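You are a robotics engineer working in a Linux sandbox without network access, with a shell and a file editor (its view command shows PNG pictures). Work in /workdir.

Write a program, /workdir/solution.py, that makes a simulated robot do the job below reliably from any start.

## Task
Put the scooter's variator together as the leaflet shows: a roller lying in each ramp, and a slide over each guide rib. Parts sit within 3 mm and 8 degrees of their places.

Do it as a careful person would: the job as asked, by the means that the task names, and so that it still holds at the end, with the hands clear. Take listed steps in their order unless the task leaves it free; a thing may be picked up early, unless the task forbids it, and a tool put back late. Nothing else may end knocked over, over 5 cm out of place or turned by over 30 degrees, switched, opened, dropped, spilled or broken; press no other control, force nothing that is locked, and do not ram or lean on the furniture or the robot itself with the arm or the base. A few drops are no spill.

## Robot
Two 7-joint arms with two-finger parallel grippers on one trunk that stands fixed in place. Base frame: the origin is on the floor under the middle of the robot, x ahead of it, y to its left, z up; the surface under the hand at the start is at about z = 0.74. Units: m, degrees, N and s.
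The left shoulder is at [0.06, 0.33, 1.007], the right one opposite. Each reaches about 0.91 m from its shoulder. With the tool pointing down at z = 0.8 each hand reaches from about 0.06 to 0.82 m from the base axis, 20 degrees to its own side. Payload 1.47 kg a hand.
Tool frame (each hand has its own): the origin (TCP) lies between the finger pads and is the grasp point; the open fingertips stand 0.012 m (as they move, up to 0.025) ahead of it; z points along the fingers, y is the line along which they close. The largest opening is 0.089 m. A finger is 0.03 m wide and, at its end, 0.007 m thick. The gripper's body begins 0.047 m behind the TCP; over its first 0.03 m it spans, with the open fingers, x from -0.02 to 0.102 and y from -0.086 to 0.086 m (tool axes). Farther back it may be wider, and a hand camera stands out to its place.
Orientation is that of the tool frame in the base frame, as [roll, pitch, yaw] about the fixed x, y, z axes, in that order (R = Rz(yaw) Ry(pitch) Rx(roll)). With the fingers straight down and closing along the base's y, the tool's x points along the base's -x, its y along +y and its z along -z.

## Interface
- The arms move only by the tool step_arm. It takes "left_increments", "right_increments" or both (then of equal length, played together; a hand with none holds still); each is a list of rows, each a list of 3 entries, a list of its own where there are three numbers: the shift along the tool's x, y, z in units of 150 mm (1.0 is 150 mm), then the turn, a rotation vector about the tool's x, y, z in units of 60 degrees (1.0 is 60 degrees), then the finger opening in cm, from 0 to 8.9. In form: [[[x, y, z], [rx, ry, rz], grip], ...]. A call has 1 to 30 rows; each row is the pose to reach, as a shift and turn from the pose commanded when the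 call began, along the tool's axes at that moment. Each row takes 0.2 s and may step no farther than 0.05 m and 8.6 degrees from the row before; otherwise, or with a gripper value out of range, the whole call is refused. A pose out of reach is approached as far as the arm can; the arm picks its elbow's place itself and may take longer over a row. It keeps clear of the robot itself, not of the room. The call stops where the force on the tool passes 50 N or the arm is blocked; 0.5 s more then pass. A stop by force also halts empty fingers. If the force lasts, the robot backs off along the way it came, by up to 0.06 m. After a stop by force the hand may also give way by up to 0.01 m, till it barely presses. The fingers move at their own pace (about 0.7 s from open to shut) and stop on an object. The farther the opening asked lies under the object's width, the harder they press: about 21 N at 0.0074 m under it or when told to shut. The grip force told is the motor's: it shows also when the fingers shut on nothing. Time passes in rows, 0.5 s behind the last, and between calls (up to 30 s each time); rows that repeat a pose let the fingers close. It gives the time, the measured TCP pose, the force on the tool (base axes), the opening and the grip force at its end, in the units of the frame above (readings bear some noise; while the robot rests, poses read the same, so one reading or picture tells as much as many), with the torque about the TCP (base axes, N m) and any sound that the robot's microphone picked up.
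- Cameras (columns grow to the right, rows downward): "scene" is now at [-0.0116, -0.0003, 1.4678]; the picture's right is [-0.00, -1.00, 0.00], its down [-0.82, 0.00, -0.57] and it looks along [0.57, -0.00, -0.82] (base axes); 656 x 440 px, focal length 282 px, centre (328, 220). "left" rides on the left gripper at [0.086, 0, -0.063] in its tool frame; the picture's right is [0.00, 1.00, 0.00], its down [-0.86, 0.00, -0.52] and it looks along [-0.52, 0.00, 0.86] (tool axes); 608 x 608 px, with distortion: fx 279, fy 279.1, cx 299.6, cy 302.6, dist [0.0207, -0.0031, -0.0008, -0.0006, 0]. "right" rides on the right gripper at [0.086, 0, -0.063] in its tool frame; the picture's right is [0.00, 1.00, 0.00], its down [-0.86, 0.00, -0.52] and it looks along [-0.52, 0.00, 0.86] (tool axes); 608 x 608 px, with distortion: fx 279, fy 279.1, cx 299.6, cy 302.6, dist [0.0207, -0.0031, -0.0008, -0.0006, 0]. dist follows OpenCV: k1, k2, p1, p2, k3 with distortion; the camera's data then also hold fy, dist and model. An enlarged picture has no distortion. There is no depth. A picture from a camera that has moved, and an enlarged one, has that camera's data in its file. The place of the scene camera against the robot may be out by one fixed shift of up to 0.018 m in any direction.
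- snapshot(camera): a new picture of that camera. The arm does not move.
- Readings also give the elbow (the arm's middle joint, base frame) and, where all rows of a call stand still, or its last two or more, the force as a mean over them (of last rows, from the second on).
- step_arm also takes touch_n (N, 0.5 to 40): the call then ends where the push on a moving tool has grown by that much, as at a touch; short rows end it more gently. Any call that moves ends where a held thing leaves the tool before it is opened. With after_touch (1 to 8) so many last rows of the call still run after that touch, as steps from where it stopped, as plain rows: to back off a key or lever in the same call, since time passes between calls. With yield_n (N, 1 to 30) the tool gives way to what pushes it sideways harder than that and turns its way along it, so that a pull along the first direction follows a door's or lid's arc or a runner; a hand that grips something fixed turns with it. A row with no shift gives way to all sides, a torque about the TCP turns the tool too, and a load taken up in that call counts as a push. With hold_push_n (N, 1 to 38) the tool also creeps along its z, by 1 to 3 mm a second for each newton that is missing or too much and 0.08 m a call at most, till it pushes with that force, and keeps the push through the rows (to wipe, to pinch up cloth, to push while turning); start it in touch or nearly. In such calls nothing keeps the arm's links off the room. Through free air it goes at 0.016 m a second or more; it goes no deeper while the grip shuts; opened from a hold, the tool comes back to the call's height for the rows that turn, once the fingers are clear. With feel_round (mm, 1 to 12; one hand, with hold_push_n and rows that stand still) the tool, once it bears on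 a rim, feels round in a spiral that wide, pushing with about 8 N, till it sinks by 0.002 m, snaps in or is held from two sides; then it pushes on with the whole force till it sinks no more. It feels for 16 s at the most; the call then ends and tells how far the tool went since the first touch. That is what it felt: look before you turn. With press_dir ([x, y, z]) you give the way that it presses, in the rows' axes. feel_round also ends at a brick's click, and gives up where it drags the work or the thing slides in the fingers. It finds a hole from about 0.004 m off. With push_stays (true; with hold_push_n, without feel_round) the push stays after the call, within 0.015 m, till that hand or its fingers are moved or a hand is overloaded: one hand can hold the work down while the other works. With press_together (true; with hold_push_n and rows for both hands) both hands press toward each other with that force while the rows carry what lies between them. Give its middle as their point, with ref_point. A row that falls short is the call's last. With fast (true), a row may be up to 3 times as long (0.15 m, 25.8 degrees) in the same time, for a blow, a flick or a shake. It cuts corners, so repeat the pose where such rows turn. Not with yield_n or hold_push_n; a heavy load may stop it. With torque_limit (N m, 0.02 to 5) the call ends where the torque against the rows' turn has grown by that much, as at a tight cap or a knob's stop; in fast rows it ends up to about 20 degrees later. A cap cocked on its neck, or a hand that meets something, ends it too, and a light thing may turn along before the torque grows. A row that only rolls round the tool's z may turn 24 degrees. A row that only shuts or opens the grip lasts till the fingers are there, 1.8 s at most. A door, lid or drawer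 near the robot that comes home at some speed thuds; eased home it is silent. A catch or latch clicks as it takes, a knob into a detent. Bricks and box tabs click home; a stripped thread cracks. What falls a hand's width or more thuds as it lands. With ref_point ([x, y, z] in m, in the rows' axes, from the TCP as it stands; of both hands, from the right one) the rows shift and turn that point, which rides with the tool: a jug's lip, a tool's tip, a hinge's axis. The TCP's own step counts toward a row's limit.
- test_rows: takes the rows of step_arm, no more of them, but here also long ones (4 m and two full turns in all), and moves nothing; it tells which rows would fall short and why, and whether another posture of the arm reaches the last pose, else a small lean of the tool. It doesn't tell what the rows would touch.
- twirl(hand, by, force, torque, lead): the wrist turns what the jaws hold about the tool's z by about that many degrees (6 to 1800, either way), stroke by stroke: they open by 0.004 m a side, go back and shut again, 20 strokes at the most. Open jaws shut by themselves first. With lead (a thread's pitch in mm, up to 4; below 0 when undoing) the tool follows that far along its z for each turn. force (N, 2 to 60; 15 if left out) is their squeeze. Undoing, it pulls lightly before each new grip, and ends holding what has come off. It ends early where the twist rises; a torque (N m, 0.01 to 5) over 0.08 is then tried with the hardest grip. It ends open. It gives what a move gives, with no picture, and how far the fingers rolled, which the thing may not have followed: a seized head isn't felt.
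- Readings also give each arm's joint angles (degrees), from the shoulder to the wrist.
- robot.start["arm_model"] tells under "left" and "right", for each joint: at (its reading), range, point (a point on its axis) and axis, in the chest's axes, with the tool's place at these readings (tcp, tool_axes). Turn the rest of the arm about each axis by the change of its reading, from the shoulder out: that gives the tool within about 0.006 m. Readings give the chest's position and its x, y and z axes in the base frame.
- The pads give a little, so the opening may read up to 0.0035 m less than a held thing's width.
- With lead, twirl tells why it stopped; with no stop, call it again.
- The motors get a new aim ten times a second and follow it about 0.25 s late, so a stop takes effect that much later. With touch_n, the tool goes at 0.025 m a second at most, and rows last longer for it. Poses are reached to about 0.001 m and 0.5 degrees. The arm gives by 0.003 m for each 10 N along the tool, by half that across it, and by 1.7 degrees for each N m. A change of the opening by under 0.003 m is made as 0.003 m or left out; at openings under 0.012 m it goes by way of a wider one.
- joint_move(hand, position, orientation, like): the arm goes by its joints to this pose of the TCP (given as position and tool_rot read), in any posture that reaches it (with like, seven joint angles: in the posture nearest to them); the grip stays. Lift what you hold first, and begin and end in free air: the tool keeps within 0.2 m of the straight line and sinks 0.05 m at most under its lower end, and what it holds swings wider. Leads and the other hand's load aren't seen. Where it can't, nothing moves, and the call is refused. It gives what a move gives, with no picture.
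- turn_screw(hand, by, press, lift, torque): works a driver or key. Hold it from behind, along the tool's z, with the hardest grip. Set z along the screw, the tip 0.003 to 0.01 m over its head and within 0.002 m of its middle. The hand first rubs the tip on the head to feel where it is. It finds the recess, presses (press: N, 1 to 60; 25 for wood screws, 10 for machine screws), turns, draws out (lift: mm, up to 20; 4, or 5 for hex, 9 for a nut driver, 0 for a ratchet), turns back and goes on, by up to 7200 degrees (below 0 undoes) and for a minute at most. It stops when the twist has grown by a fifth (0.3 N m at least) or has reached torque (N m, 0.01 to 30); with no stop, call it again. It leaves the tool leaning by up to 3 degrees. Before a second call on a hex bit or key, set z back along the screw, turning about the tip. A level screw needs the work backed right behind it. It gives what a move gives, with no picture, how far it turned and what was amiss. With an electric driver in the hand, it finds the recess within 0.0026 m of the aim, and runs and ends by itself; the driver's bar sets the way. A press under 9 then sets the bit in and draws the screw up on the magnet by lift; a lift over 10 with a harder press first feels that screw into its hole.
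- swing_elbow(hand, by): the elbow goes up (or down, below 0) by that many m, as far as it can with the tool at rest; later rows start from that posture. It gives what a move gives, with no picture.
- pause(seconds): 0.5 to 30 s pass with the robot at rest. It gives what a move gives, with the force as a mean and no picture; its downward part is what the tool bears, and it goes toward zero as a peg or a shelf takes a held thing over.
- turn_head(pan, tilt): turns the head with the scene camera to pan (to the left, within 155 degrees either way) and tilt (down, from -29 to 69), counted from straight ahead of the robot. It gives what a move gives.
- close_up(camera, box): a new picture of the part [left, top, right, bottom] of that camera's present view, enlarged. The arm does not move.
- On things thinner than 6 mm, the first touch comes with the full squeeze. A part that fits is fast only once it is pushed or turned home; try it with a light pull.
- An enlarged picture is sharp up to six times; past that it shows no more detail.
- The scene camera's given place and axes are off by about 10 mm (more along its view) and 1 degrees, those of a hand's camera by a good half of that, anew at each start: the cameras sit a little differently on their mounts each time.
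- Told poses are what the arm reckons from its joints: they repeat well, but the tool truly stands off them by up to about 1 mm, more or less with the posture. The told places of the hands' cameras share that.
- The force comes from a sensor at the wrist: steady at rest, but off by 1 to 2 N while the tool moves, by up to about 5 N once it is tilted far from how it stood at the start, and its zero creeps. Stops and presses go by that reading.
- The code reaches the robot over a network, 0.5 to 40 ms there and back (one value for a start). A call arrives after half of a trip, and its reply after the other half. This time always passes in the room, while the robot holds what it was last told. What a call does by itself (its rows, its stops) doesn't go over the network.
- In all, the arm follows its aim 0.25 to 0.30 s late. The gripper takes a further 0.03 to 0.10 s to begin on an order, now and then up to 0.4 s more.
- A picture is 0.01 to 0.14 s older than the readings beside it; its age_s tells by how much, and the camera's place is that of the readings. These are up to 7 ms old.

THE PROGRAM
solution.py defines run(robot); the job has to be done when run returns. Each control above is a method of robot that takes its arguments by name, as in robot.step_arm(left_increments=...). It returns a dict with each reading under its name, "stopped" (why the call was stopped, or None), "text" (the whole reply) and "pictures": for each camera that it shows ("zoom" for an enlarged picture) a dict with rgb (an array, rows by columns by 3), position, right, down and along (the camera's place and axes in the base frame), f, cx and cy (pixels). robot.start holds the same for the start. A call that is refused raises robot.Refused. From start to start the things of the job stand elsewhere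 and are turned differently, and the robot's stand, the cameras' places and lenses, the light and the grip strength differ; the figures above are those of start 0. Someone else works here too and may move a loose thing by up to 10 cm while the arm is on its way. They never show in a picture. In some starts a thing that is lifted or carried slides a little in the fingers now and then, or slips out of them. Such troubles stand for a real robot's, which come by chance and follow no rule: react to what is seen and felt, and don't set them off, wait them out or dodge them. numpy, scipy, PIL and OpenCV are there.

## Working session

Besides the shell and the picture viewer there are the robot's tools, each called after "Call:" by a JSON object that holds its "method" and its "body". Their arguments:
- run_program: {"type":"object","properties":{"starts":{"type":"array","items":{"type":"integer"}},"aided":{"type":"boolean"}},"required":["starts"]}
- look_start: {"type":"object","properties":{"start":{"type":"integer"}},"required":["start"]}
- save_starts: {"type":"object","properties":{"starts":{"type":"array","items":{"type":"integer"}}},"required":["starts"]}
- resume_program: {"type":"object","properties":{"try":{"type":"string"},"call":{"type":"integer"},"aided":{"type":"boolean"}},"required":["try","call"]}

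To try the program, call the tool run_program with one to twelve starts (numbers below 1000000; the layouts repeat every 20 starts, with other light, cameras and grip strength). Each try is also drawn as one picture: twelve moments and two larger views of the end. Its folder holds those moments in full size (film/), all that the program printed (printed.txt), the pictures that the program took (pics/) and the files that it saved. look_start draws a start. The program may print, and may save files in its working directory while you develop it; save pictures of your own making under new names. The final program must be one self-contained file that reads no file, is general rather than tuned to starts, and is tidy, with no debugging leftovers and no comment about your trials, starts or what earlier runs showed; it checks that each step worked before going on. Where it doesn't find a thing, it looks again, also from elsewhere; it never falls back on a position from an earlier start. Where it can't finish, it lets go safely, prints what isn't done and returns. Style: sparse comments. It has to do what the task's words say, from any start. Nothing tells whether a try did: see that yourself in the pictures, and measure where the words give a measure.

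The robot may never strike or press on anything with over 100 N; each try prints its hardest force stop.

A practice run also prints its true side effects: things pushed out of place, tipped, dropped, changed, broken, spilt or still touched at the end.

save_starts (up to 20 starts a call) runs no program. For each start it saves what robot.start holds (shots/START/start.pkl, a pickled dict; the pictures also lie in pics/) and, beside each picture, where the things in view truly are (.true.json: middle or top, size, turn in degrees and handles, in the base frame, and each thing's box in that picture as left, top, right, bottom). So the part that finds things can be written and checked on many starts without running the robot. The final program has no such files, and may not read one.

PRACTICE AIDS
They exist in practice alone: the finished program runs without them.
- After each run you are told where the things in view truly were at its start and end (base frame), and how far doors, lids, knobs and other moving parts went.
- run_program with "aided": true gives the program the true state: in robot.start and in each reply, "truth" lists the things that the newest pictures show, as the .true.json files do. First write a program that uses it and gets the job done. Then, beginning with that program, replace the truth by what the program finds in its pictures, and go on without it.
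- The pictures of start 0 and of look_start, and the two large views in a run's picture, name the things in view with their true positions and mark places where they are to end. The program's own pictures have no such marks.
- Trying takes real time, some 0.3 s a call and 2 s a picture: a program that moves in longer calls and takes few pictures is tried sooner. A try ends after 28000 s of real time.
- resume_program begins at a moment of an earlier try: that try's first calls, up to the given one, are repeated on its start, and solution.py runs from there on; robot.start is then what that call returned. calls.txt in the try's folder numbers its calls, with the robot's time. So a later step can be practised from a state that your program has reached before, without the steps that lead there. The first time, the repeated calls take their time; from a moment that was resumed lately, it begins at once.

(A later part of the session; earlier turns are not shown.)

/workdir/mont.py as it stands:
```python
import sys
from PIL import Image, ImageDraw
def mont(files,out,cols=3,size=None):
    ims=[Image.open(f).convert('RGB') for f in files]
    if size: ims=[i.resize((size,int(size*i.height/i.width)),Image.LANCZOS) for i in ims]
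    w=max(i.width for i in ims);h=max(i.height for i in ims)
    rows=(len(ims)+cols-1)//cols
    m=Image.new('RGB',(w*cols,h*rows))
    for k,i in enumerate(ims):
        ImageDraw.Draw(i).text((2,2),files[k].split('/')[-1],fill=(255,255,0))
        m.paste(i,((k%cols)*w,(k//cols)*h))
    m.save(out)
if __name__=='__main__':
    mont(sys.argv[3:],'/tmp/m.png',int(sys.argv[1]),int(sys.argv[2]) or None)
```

View /workdir/runs/025_start24/film.png

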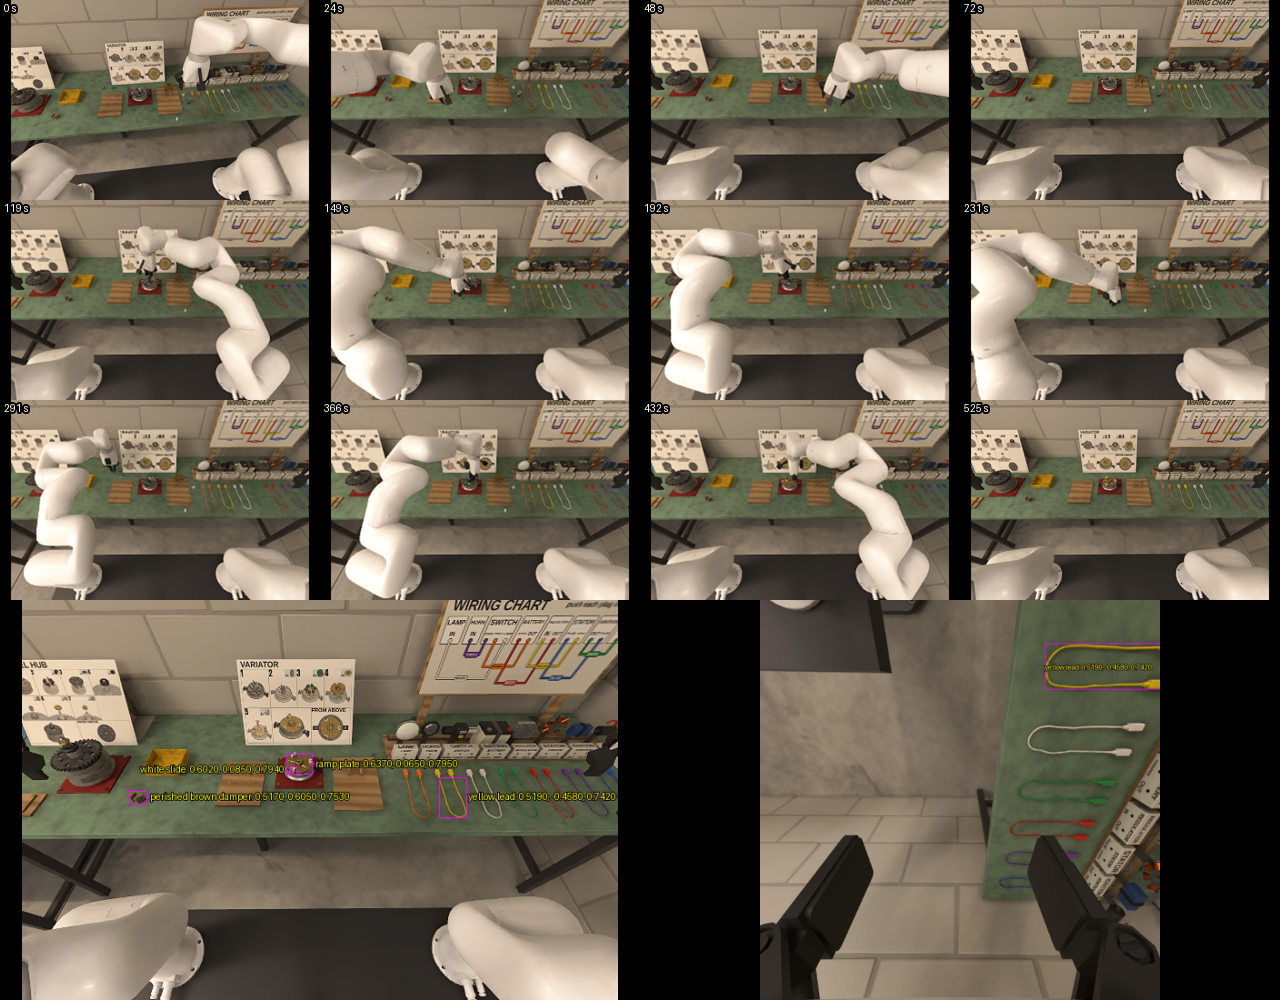

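```bash
cd /workdir; cat dev/b_shapes.py; python3 odd.py 025_start39 | cut -c1-170; grep -n "note Plate" -B40 runs/025_start24/log.txt | grep -E "refit_h" | head -3; grep -n "note Plate" -B40 runs/025_start32/log.txt | grep -E "refit_h" | head -3
```

```text
def outline(corners, spacing):
    """Points along a line through corners; each row of edges holds a point and its direction."""
    edges = []
    for a, b in zip(np.array(corners, float), np.array(corners[1:], float)):
        count = max(1, round(norm(b - a) / spacing))
        edges += [np.r_[a + (k + 0.5) / count * (b - a), unit(b - a)] for k in range(count)]
    return np.array(edges)


def rectangle(x, y, half_x, half_y, z, spacing):
    signs = [(1, 1), (-1, 1), (-1, -1), (1, -1), (1, 1)]
    return outline([(x + i * half_x, y + j * half_y, z) for i, j in signs], spacing)


def circle(radius, z, spacing, start=0, end=360):
    count = max(6, round(np.radians(end - start) * radius / spacing))
    a = np.radians(start + (np.arange(count) + 0.5) / count * (end - start))
    return np.c_[radius * np.cos(a), radius * np.sin(a), z + 0 * a, -np.sin(a), np.cos(a), 0 * a]


def mirrored(*edges):
    edges = np.vstack(edges)
    return np.r_[edges, edges * [1, -1, 1, 1, -1, 1]]


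def placed(edges, pose):
    return np.c_[pose(edges[:, :3]), edges[:, 3:] @ pose.R.T]


def repeated(edges, angles):
    return np.vstack([placed(edges, Pose(turn(EZ * a))) for a in angles])


def spun(leans, step, period=360):
    return [turn(EZ * yaw) @ turn(lean) for lean in leans for yaw in range(0, period, step)]


def inside(*distances):
    """The signed distance to what lies inside several faces that stand square to each other."""
    return np.sqrt(sum(np.maximum(d, 0) ** 2 for d in distances)) + np.minimum(reduce(np.maximum, distances), 0)


def either(*distances):
    return reduce(np.minimum, distances)


def between(value, low, high):
    return np.maximum(low - value, value - high)


def sector(x, y, count, first=0):
    """Coordinates along and beside the nearest of count spokes."""
    a = np.radians(wrap(np.degrees(np.arctan2(y, x)) - first, 360 / count))
    r = np.hypot(x, y)
    return r * np.cos(a), abs(r * np.sin(a))


class Shape:
    """A body's sharp edges, its barrels round z (radius, from, to) and the signed distance to it."""
    barrels = hands = ()
    grain = 0.6
    fill = 0.55
    leeway, slant = 1, 0

    def __init__(self, *edges):
        self.edges = np.vstack(edges)
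        self.radius = norm(self.edges[:, :3]).max()

    def edges_from(self, eye):
        edges = [self.edges]
        for radius, low, high in self.barrels:
            aside = np.degrees(np.arccos(radius / max(radius, norm(eye[:2]))))
            side = outline([(radius, 0, low), (radius, 0, high)], 2 * self.grain)
            edges.append(repeated(side, heading(eye) + vec(aside, -aside)))
        return np.vstack(edges)


class Base(Shape):
    grain = 1.5

    def __init__(self):
        half = np.r_[rectangle(65, 0, 13, 9, 30, 5), mirrored(circle(6.2, 13, 4) + [73, 63, 0, 0, 0, 0])]
        super().__init__(rectangle(0, 0, 85, 75, 8, 4), repeated(half, (0, 180)))

    def distance(self, x, y, z):
        x, y = abs(x), abs(y)
        return either(inside(x - 85, y - 75, z - 8), inside(np.hypot(x - 73, y - 63) - 6.5, z - 13),
                      inside(between(x, 52, 78), y - 9, z - 30), inside(np.hypot(x - 65, y) - 6.5, z - 35))


class Housing(Shape):
    grain = 0.9
    barrels = [(7, 46, 68)]
    ribs = (0, 120, 240)
    ramps = (30, 90, 150, 210, 270, 330)
    turns = spun([0 * EZ], 4, 120)

    def __init__(self):
        wall = mirrored(outline([(20, 8.65, 41), (46, 8.65, 41)], 4), outline([(20, 9.9, 41), (46, 9.9, 41)], 4))
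        rib = mirrored(outline([(39, 2.07, 42), (39, 2.07, 58), (50.5, 2.07, 58), (50.5, 2.07, 46)], 2),
                       outline([(39, 0.86, 61), (50.5, 0.86, 61)], 2))
        super().__init__(circle(50.5, 46, 3), circle(47.5, 46, 3), circle(56, 24, 4), circle(50.5, 30, 6),
                         circle(13, 42, 3), circle(15.3, 42, 3), circle(5.5, 71, 2),
                         repeated(wall, self.ramps), repeated(rib, self.ribs))

    def distance(self, x, y, z):
        r = np.hypot(x, y)
        out, beside = sector(x, y, 6, 30)
        rib_out, rib_beside = sector(x, y, 3)
        return either(np.maximum(inside(between(r, 12, 56), z - 30), 0.74 * (r - 56) + 0.68 * (z - 24)),
                      inside(between(r, 47.5, 50.5), z - 46), inside(between(r, 12.05, 16), z - 42),
                      np.maximum(inside(r - 7, z - 71), 0.7 * (r + z - 76.5)),
                      inside(between(r, 16, 48), between(beside, 8.65, 9.9), z - 41),
                      inside(between(r, 16, 48), beside - 9, 0.85 * (z - 30) - 0.53 * (out - 29.5)),
                      inside(between(rib_out, 39, 50.5), rib_beside - np.clip(25.3 - 0.4 * z, 0.9, 2.07), z - 61))


class Board(Shape):
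    grain = 2.5

    def __init__(self, half_x, half_y, strips):
        self.blocks = [(0, 0, half_x, half_y, 9)] + strips
        super().__init__(*[rectangle(*block, 6) for block in self.blocks])

    def distance(self, x, y, z):
        return either(*[inside(abs(x - bx) - hx, abs(y - by) - hy, z - top) for bx, by, hx, hy, top in self.blocks])


class Leaflet(Shape):
    """A card that leans back; x runs up from its lower edge."""
    grain = 5.0
    turns = [turn(EZ * yaw) @ turn(-60 * EY) for yaw in range(-20, 21, 2)]

    def __init__(self, margin=0):
        self.margin = margin
        super().__init__(rectangle(151.5, 0, 151.5, 214, 0, 12))

    def distance(self, x, y, z):
        return inside(between(x, 0, 303), abs(y) - 214 - self.margin, between(z, -190, 0)) - self.margin


class Fingers(Shape):
    def __init__(self, gap):
        self.half, self.tip = gap / 2, fingertip(gap)
        lines = [[(16.2, 6.97, -4.8), (16.2, 6.97, -20)], [(16.2, 2.5, -1.83), (16.2, 6.5, -1.83)],
                 [(-12, 0, -1), (12, 0, -1)], [(-13.98, 0, -6), (-13.98, 0, -38)],
                 [(9.79, 9.5, -12.42), (9.79, 12.5, -12.42)], [(8.6, 13.7, -14), (8.6, 13.7, -34)]]
        edges = [outline(line, norm(np.subtract(*line)) / 10) for line in lines]
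        super().__init__(mirrored(np.vstack(edges) + [0, self.half, self.tip, 0, 0, 0]))
        self.radius += 10

    def distance(self, x, y, z):
        x, y, z = abs(x), abs(y) - self.half, z - self.tip
        return either(inside(x - 13.9, between(y, 0, 6.9), between(z, -45, -1)),
                      inside(x - 8, between(y, 6, 12.9), between(z, -60, -12)))


def flat_grips(axis, width, corners, seats):
    """The two grips along an axis, on faces that span these corners."""
    patch = outline(corners + corners[:1], 2)[:, :3]
    return [Grip(side * axis, width, patch, seats) for side in (1, -1)]


def round_grips(width, low, high, seats):
    return [Grip(axis, width, np.linspace(low * EZ, high * EZ, 19), seats) for axis in AROUND]


# A part lists its grips, the turns that leave it the same, and its rests: which of its directions may point up on
# the table, with the number of quarter turns from there to the way it goes in.
Grip = namedtuple("Grip", "axis width patch seats")
AROUND = [R[:, 0] for R in spun([0 * EZ], 15)]
ROUND = spun([0 * EX, 180 * EX], 15)


class Sleeve(Shape):
    name = "sleeve"
    fill = 0.1
    barrels = [(12, -17, 17)]
    turns = [np.eye(3)] + spun([EX * 90], 10, 180) + spun([EX * 22], 45) + spun([EX * 45, EX * 70], 20)
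    grips, bite = round_grips(24, -18, 18, True), 8
    symmetries = ROUND
    rests = [(EZ, 0), (-EZ, 0)] + [(up, 1) for up in AROUND]
    seats = [Pose(None, (0, 0, 29.2))]
    lowest_tip, hover, leeway = 44, 97, 32

    def __init__(self):
        super().__init__(*[circle(r, side * z, 2) for side in (1, -1) for r, z in ((12, 18), (7.3, 18), (11, 19), (8.3, 19))])

    def coloured(self, light, green, blue):
        return (light > 0.3) & (abs(green) < 0.06) & (blue > -0.12)

    def distance(self, x, y, z):
        wall, end = between(np.hypot(x, y), 7.3, 12), abs(z) - 19
        return np.maximum(inside(wall, end), 0.7 * (wall + end + 1))


class Roller(Shape):
    name = "roller"
    grain = 0.5
    barrels = [(9, -5.5, 5.5)]
    turns = Sleeve.turns
    grips, bite = flat_grips(EZ, 14, list(circle(7.5, 0, 3)[:, :3]), True) + round_grips(18, -6, 6, False), 7
    symmetries = ROUND
    rests = [(EZ, 1), (-EZ, 1)] + [(up, 0) for up in AROUND]
    seats = [Pose(turn(EZ * a)) @ Pose(turn(EX * 90), (26, 0, 39.2)) for a in Housing.ramps]
    # The fingers just fit between spindle, sleeve and rib; leaning outward, they bring the roller deeper between the walls.
    hands = [Pose(turn(-90 * EX)) @ Pose(turn(lean * EY) @ hand_axes(yaw), (out, 0, up)) @ Pose(None, -fingertip(14) * EZ)
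             for lean, out, up in ((15, -7, 9), (7, -5.5, 9), (0, -4.3, 9.7)) for yaw in (0, 180)]

    def __init__(self):
        super().__init__(*[circle(r, side * z, 1.5) for side in (1, -1) for r, z in ((9, 6), (8, 7), (6, 7), (2.4, 7))])

    def coloured(self, light, green, blue):
        return (green > 0.36) & (green + 0.6 * blue > 0.15)

    def distance(self, x, y, z):
        wall, end = np.hypot(x, y) - 9, abs(z) - 7
        return np.maximum(inside(wall, end), 0.7 * (wall + end + 1))


class Plate(Shape):
    name = "ramp plate"
    grain = 1.2
    barrels = [(14, 1, 10)]
    turns = spun([0 * EX], 6, 120) + [R @ turn(EZ * a) for R in spun([EX * 12], 60) for a in range(0, 120, 6)]
    grips, bite = round_grips(28, 3, 10, True), 5
    symmetries = spun([0 * EZ], 120)
    rests = [(EZ, 0)]
    seats = [Pose(None, (0, 0, 51))]
    lowest_tip, hover = 50, 80

    def __init__(self):
        rims = [np.r_[circle(46, z, 3, 9, 111), mirrored(outline([(33.5, 0, z), (33.5, 6.75, z), (45.5, 6.75, z)], 1.5))]
                for z in (0, -3)]
        super().__init__(repeated(np.vstack(rims), Housing.ribs), circle(13.1, 11, 3), circle(14, 10, 3),
                         circle(8.1, 11, 3), circle(7.25, 10, 3), circle(14, 0, 3))

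    def coloured(self, light, green, blue):
        return (between(green, 0.05, 0.3) < 0) & (blue < -0.4)

    def distance(self, x, y, z):
        r = np.hypot(x, y)
        out, beside = sector(x, y, 3)
        disc = np.maximum(between(r, 7.25, 46), -inside(33.5 - out, beside - 6.75))
        wall = between(r, 7.25, 14)
        return either(inside(disc, between(z, -3, 0)), np.maximum(inside(wall, between(z, -3, 11)), 0.7 * (wall + z - 10)))


class Slide(Shape):
    """The slot opens toward x; the tapered stem points to -z."""
    name = "slide"
    fill = 0.35
    turns = spun([EY * a for a in (0, 90, 180, 270)] + [EX * 90, EX * 270], 12)
    grips = (flat_grips(EY, 17.7, [(-6.2, 0, -2.6), (4.5, 0, -2.6), (4.5, 0, 8.5), (-6.2, 0, 8.5)], True)
             + flat_grips(EX, 12.5, [(0, -6.5, -5.4), (0, 6.5, -5.4), (0, 6.5, 8.5), (0, -6.5, 8.5)], False)
             + flat_grips(EZ, 17, [(-4.5, -4.8, 0), (6.2, -4.8, 0), (6.2, 4.8, 0), (-4.5, 4.8, 0)], False))
    bite = 6.5
    symmetries = [np.eye(3)]
    rests = [(EZ, 0), (EX, 1), (-EX, 1), (EY, 1), (-EY, 1), (-EZ, 2)]
    seats = [Pose(turn(EZ * a)) @ Pose(None, (40.15, 0, 53.6)) for a in Housing.ribs]
    # The back of the slot has no chamfer, so the slide comes down onto its rib from a little inside.
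    lowest_tip, hover, leeway, slant = 52.5, 75, 2.8, -1.1

    def __init__(self):
        back, front, top, neck, taper = -6.25, 6.25, 8.5, -2.6, -5.4
        lines = [[(back, 0, top), (back, 8.84, top), (4.55, 8.84, top), (4.55, 6.56, top), (front, 6.56, top),
                  (front, 2.23, top), (-1.45, 2.23, top), (-1.45, 0, top)],
                 [(back, 8.84, top), (back, 8.84, neck), (4.55, 8.84, neck), (4.55, 8.84, top)],
                 [(back, 8.84, neck), (back, 6.56, neck), (back, 6.56, taper), (-4.55, 4.86, -top), (-4.55, 0, -top)],
                 [(-4.55, 4.86, -top), (front, 4.86, -top), (front, 6.56, taper), (front, 6.56, top)],
                 [(front, 4.86, -top), (front, 3.43, -top), (front, 2.23, taper), (front, 2.23, top)],
                 [(back, 0, taper), (back, 6.56, taper), (front, 6.56, taper)],
                 [(4.55, 8.84, neck), (4.55, 6.56, neck)]]
        super().__init__(mirrored(*[outline(line, 1.3) for line in lines]))

    def coloured(self, light, green, blue):
        return (light > 0.5) & (abs(green) < 0.06) & (blue > -0.16)

    def distance(self, x, y, z):
        y, taper = abs(y), np.maximum(-5.4 - z, 0) / 3.1
        stem = inside(between(x, 1.7 * taper - 6.25, 6.25), y - 6.56 + 1.7 * taper, abs(z) - 8.5)
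        head = inside(between(x, -6.25, 4.55), y - 8.84, between(z, -2.6, 8.5))
        return np.maximum(either(stem, head), -inside(-1.45 - x, y - 2.23 - 1.2 * taper))


BASE, HOUSING, LEAFLET = Base(), Housing(), Leaflet()
ORDER = SLEEVE, ROLLER, PLATE, SLIDE = Sleeve(), Roller(), Plate(), Slide()
BOARDS = [Board(75, 100, [(x + dx, y, 2, 10, 12) for x in (-35, 35) for dx in (-8.75, 8.75) for y in (-65, 0, 65)]),
          Board(80, 120, [(x, 62.5, 4, 35, 17) for x in (-22, 22)])]


class Thing:
    def __init__(self, shape, pose, score=0.0):
        self.shape, self.pose, self.score = shape, pose, score

    def distance(self, points):
        return self.shape.distance(*np.moveaxis(self.pose.local(points), -1, 0))

    def levelled(self):
        """The part set square where it nearly rests on a face; a round one gets a level x axis."""
        R = self.pose.R
        if self.shape.symmetries is ROUND:
            R = turn(EZ * (heading(R[:, 2]) + 90)) @ turn(EX * angle_between(R[:, 2], EZ))
        lean = min((swing(R @ up, EZ) for up, _ in self.shape.rests), key=norm)
        return Thing(self.shape, Pose(turn(lean) @ R if norm(lean) < 4 else R, self.pose.p), self.score)

    def sits_at(self, pose, distance, angle):
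        return any(self.pose.near(pose @ Pose(R), distance, angle + 7.5 * (self.shape.symmetries is ROUND))
                   and angle_between(self.pose.R[:, 2], pose.R @ R[:, 2]) < angle for R in self.shape.symmetries)

    def hides(self, points, eye, margin=-0.06):
        rays = unit(eye - points)
        hidden = np.zeros(len(points), bool)
        depth = np.full(len(points), 0.4)
        live = np.flatnonzero(norm(np.cross(self.pose.p - points, rays)) < self.shape.radius + 2)
        limit = ((self.pose.p - points) * rays).sum(1) + self.shape.radius
        while len(live):
            gap = self.distance(points[live] + depth[live, None] * rays[live])
            hidden[live] = gap < margin
            depth[live] += np.maximum(gap, 0.5 + 0.05 * depth[live])
            live = live[~hidden[live] & (depth[live] < limit[live])]
        return hidden

    def edges_from(self, eye, others=()):
        edges = placed(self.shape.edges_from(self.pose.local(eye)), self.pose)
        edges = edges[norm(np.cross(edges[:, 3:], unit(eye - edges[:, :3]))) > 0.25]
        edges = edges[~self.hides(edges[:, :3], eye)]
        for other in others:
            edges = edges[~other.hides(edges[:, :3], eye)]
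        return edges
== 025_start39
[50 c52] feel left23.8 err[ 0. 0.2 23.8] F[0.0, 0.2, -0.6] put a sleeve
[100 c59] inspect s0.65 c0.9 d [ 0.9 -0.4 0.9] [ 0. -0. 0.]
[100 c59] inspect s0.65 c0.9 d [ 0.8 -0.4 0.8] [ 0. -0. 0.]
[102 c59] inspect s0.59 c0.8 d [-0.2 0.2 -0.3] [ 0. -0. 0.]
[102 c60] inspect s0.66 c0.7 d [ 3.1 -5.3 0.6] [ 0. 0. -0.]
[105 c60] inspect s0.52 c0.8 d [ 0. -0.1 0.4] [ 0. 0. -0.]
[105 c60] inspect s0.68 c0.8 d [-6.6 3.5 -0.4] [-0. -0. 0.]
[170 c71] confirm s0.63 c1.0 d [-0.3 -0. -0. ] [-0.4 -0.7 -0.5]
[193 c76] plan take a slide cost24.3 0.9s right [ 391.6 -109.6 769.8] yaw-79 tilt-30 roll0 w17.7 open22.7 clr1.5
[195 c76] close_i s0.22 c0.0 d [ 1. -8.7 0.1] [-0. -0. -2.1]
[195 c76] TROUBLE a slide is no longer where it was
[218 c89] feel left3.4 err[-0.2 -0.6 3.4] F[-2.3, -1.5, 7.1] put a slide
[224 c90] feel left3.7 err[ 0.1 -0.5 3.7] F[-2.5, -0.8, 6.8] put a slide
[230 c90] feel left3.4 err[-0.8 0.2 3.3] F[-2.2, -0.9, 6.2] put a slide
[236 c91] feel left3.6 err[-0.4 0.1 3.5] F[-1.7, -0.9, 6.6] put a slide
164-[182 c73]     refit_h s0.82  d [ 0.4 -0.2 -0.8] [0. 0. 0.]
171-[190 c74]     refit_h s0.87  d [ 0.4 -0.1 -0.9] [-0. -0. -0.]
197-[203 c79]     refit_h s0.78  d [ 0.   0.4 -0.7] [-0.   0.  -0.1]
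176-[193 c84]     refit_h s0.72  d [0.6 0.4 0. ] [ 0.   0.  -0.2]
183-[201 c85]     refit_h s0.82  d [0.2 0.3 0.2] [-0.  0.  0.]
209-[216 c89]     refit_h s0.88  d [ 0.3  0.5 -0. ] [-0.   0.  -0.1]
```

```bash
cd /workdir; awk -F'[][ ]' '$2>=205 && $2<=262' runs/025_start39/log.txt | sed 's/  */ /g' | cut -c1-190; python3 mont.py 3 420 runs/025_start24/f190_refi.jpg runs/025_start32/f201_refi.jpg $(ls runs/025_start39/f21[5-9]*.jpg runs/025_start39/f22[0-1]*.jpg| head -4)
```

```text
[205 c88] examine Slide [349.9 -83.7 745.6] up[-1.0, -0.0, -0.01] yaw-48 s0.91 c1.0 d [0. 0.2 0.3] 
[205 c88] plan take a slide cost12.8 0.3s right [345.5 -59.9 765.7] yaw-260 tilt60 roll-0 w17.7 open29.7 clr2.4
[208 c88] close_i s0.92 c1.0 d [ 0.5 -0.3 0.1] [0. 0. 0.1]
[210 c88] feel left0.0 err[ 0.2 -0.5 0. ] F[-0.2, 0.0, -0.3] q[ 80. 44. -20. 104. -22. 84. 151.]
[211 c88] set_opening 9.7 gap17.5 F[-0.2, 0.2, -0.2] sq22.4
[213 c88] inspect s0.81 c1.0 d [ 0. -0.3 -1.2] [ 0.2 0. -0. ]
[213 c88] inspect held [-6.1 0. 31.9]
[213 c88] plan put a slide down cost3.1 0.0s [471. -25.5 819.1] yaw-210 tilt-30 roll0 seatTrue clr1.1
[215 c88] inspect s0.77 c0.3 d [-0.4 0.4 -0.1] [ 0.4 0.7 -0. ]
[215 c88] inspect held [-6.6 -0.1 32.2]
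[216 c89] refit_h s0.67 d [ 0.3 0.6 -0.6] [-0. -0. -0.8]
[216 c89] plan put a slide down cost2.3 0.0s [471.1 -25. 819. ] yaw-211 tilt-29 roll-0 seatTrue clr1.1
[218 c89] feel left3.4 err[-0.2 -0.6 3.4] F[-2.3, -1.5, 7.1] q[ 34. 30. -9. 102. 31. 69. 40.]
[221 c89] inspect s0.74 c0.3 d [-0. 0.1 -0. ] [-0. 0. -0.]
[221 c89] inspect held [-6.6 -0.2 32.2]
[222 c90] refit_h s0.67 d [ 0.2 0.7 -0.8] [-0. 0. 0.3]
[222 c90] plan put a slide down cost2.3 0.0s [470.8 -25.2 818.8] yaw-210 tilt-29 roll-0 seatTrue clr1.1
[224 c90] feel left3.7 err[ 0.1 -0.5 3.7] F[-2.5, -0.8, 6.8] q[ 34. 30. -9. 101. 30. 69. 40.]
[227 c90] inspect s0.76 c0.3 d [-0.3 0.3 -0.1] [-0. 0.1 -0. ]
[227 c90] inspect held [-7. -0.3 32.5]
[228 c90] refit_h s0.67 d [ 0.1 0.6 -0.7] [-0. -0. -0.7]
[228 c90] plan put a slide down cost2.4 0.0s [471.2 -25.3 819. ] yaw-211 tilt-29 roll-0 seatTrue clr1.2
[230 c90] feel left3.4 err[-0.8 0.2 3.3] F[-2.2, -0.9, 6.2] q[ 34. 30. -8. 102. 30. 69. 40.]
[233 c91] inspect s0.78 c0.3 d [-0. 0. -0.] [-0. -0. -0.]
[233 c91] inspect held [-7. -0.3 32.6]
[234 c91] refit_h s0.67 d [ 0.1 0.6 -0.8] [0. 0. 0.1]
[234 c91] plan put a slide down cost2.5 0.0s [471.1 -25.7 818.9] yaw-210 tilt-29 roll-0 seatTrue clr1.2
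[236 c91] feel left3.6 err[-0.4 0.1 3.5] F[-1.7, -0.9, 6.6] q[ 34. 30. -8. 101. 30. 69. 40.]
[239 c91] inspect s0.77 c0.3 d [-0.1 0.1 -0. ] [-0. 0. -0.]
[239 c91] inspect held [-7.1 -0.3 32.7]
[240 c92] refit_h s0.66 d [ 0.2 0.5 -1.1] [0. 0. 0.1]
[240 c92] plan put a slide down cost15.9 0.0s [316.3 -32.9 772.7] yaw-225 tilt-29 roll-0 seatFalse clr5.5
[242 c92] inspect s0.74 c0.3 d [ 0.3 -0.3 0.1] [ 0.1 0.1 -0. ]
[242 c92] inspect held [-6.8 -0.2 32.4]
[242 c92] plan put a slide down cost15.2 0.0s [316. -32.5 772.6] yaw-225 tilt-29 roll-0 seatFalse clr5.5
[244 c92] feel left0.0 err[-0.9 0.4 0.7] F[-0.3, 0.4, 0.1] q[ 40. 12. -2. 140. 47. 42. 43.]
[245 c92] set_opening 20.099999999999998 gap19.5 F[-0.2, 0.4, 0.1] sq0.0
[247 c92] plan look there cost4.9 0.0s right [323.3 -17. 864.4] yaw-180 tilt0 roll0
[249 c93] examine Slide [302.1 -18.3 747.2] up[0.01, 0.01, 1.0] yaw135 s0.91 c1.0 d [ 1.2 -1.3 -0.3] 
[249 c93] plan look there cost4.6 0.0s right [ 417.3 -255.4 872.7] yaw-200 tilt0 roll0
[251 c94] examine Slide [ 396.6 -247.1 756.7] up[0.01, -0.0, 1.0] yaw171 s0.85 c1.0 d [0.3 0.7 0.9] 
[251 c94] plan take a slide cost0.7 0.0s right [ 397.5 -247.2 782.7] yaw-189 tilt0 roll-0 w17.7 open29.7 clr6.0
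[253 c94] close_i s0.91 c1.0 d [ 0.4 -0.2 -0.2] [0. 0. 0.]
[255 c94] feel left0.0 err[-0.9 0.1 -0.1] F[-0.3, 0.1, -0.4] q[ 33. -1. -19. 154. -0. 27. 23.]
[256 c94] set_opening 9.7 gap17.5 F[-0.3, 0.0, -0.3] sq22.5
[258 c94] inspect s0.71 c0.5 d [-0.5 0.2 -0.5] [0.1 0.3 0. ]
[258 c95] inspect s0.73 c0.5 d [-0.4 0.2 -0.5] [0.1 0.3 0. ]
[258 c95] inspect held [-1.3 -0.1 26.5]
[258 c95] plan put a slide down cost0.6 0.0s [487.3 -73.5 818.1] yaw-90 tilt0 roll0 seatTrue clr4.1
[260 c95] inspect s0.67 c1.0 d [-0. 0. -0.] [0.3 0. 0. ]
[260 c96] inspect s0.70 c1.0 d [-0. 0. -0.] [0.3 0. 0. ]
[260 c96] inspect held [-1.3 -0.1 26.5]
[261 c96] refit_h s0.82 d [ 0. 0.3 -0.8] [-0.1 -0. 0. ]
[261 c96] plan put a slide down cost0.0 0.0s [487.1 -73.5 818.5] yaw-90 tilt-0 roll0 seatTrue clr4.0
```

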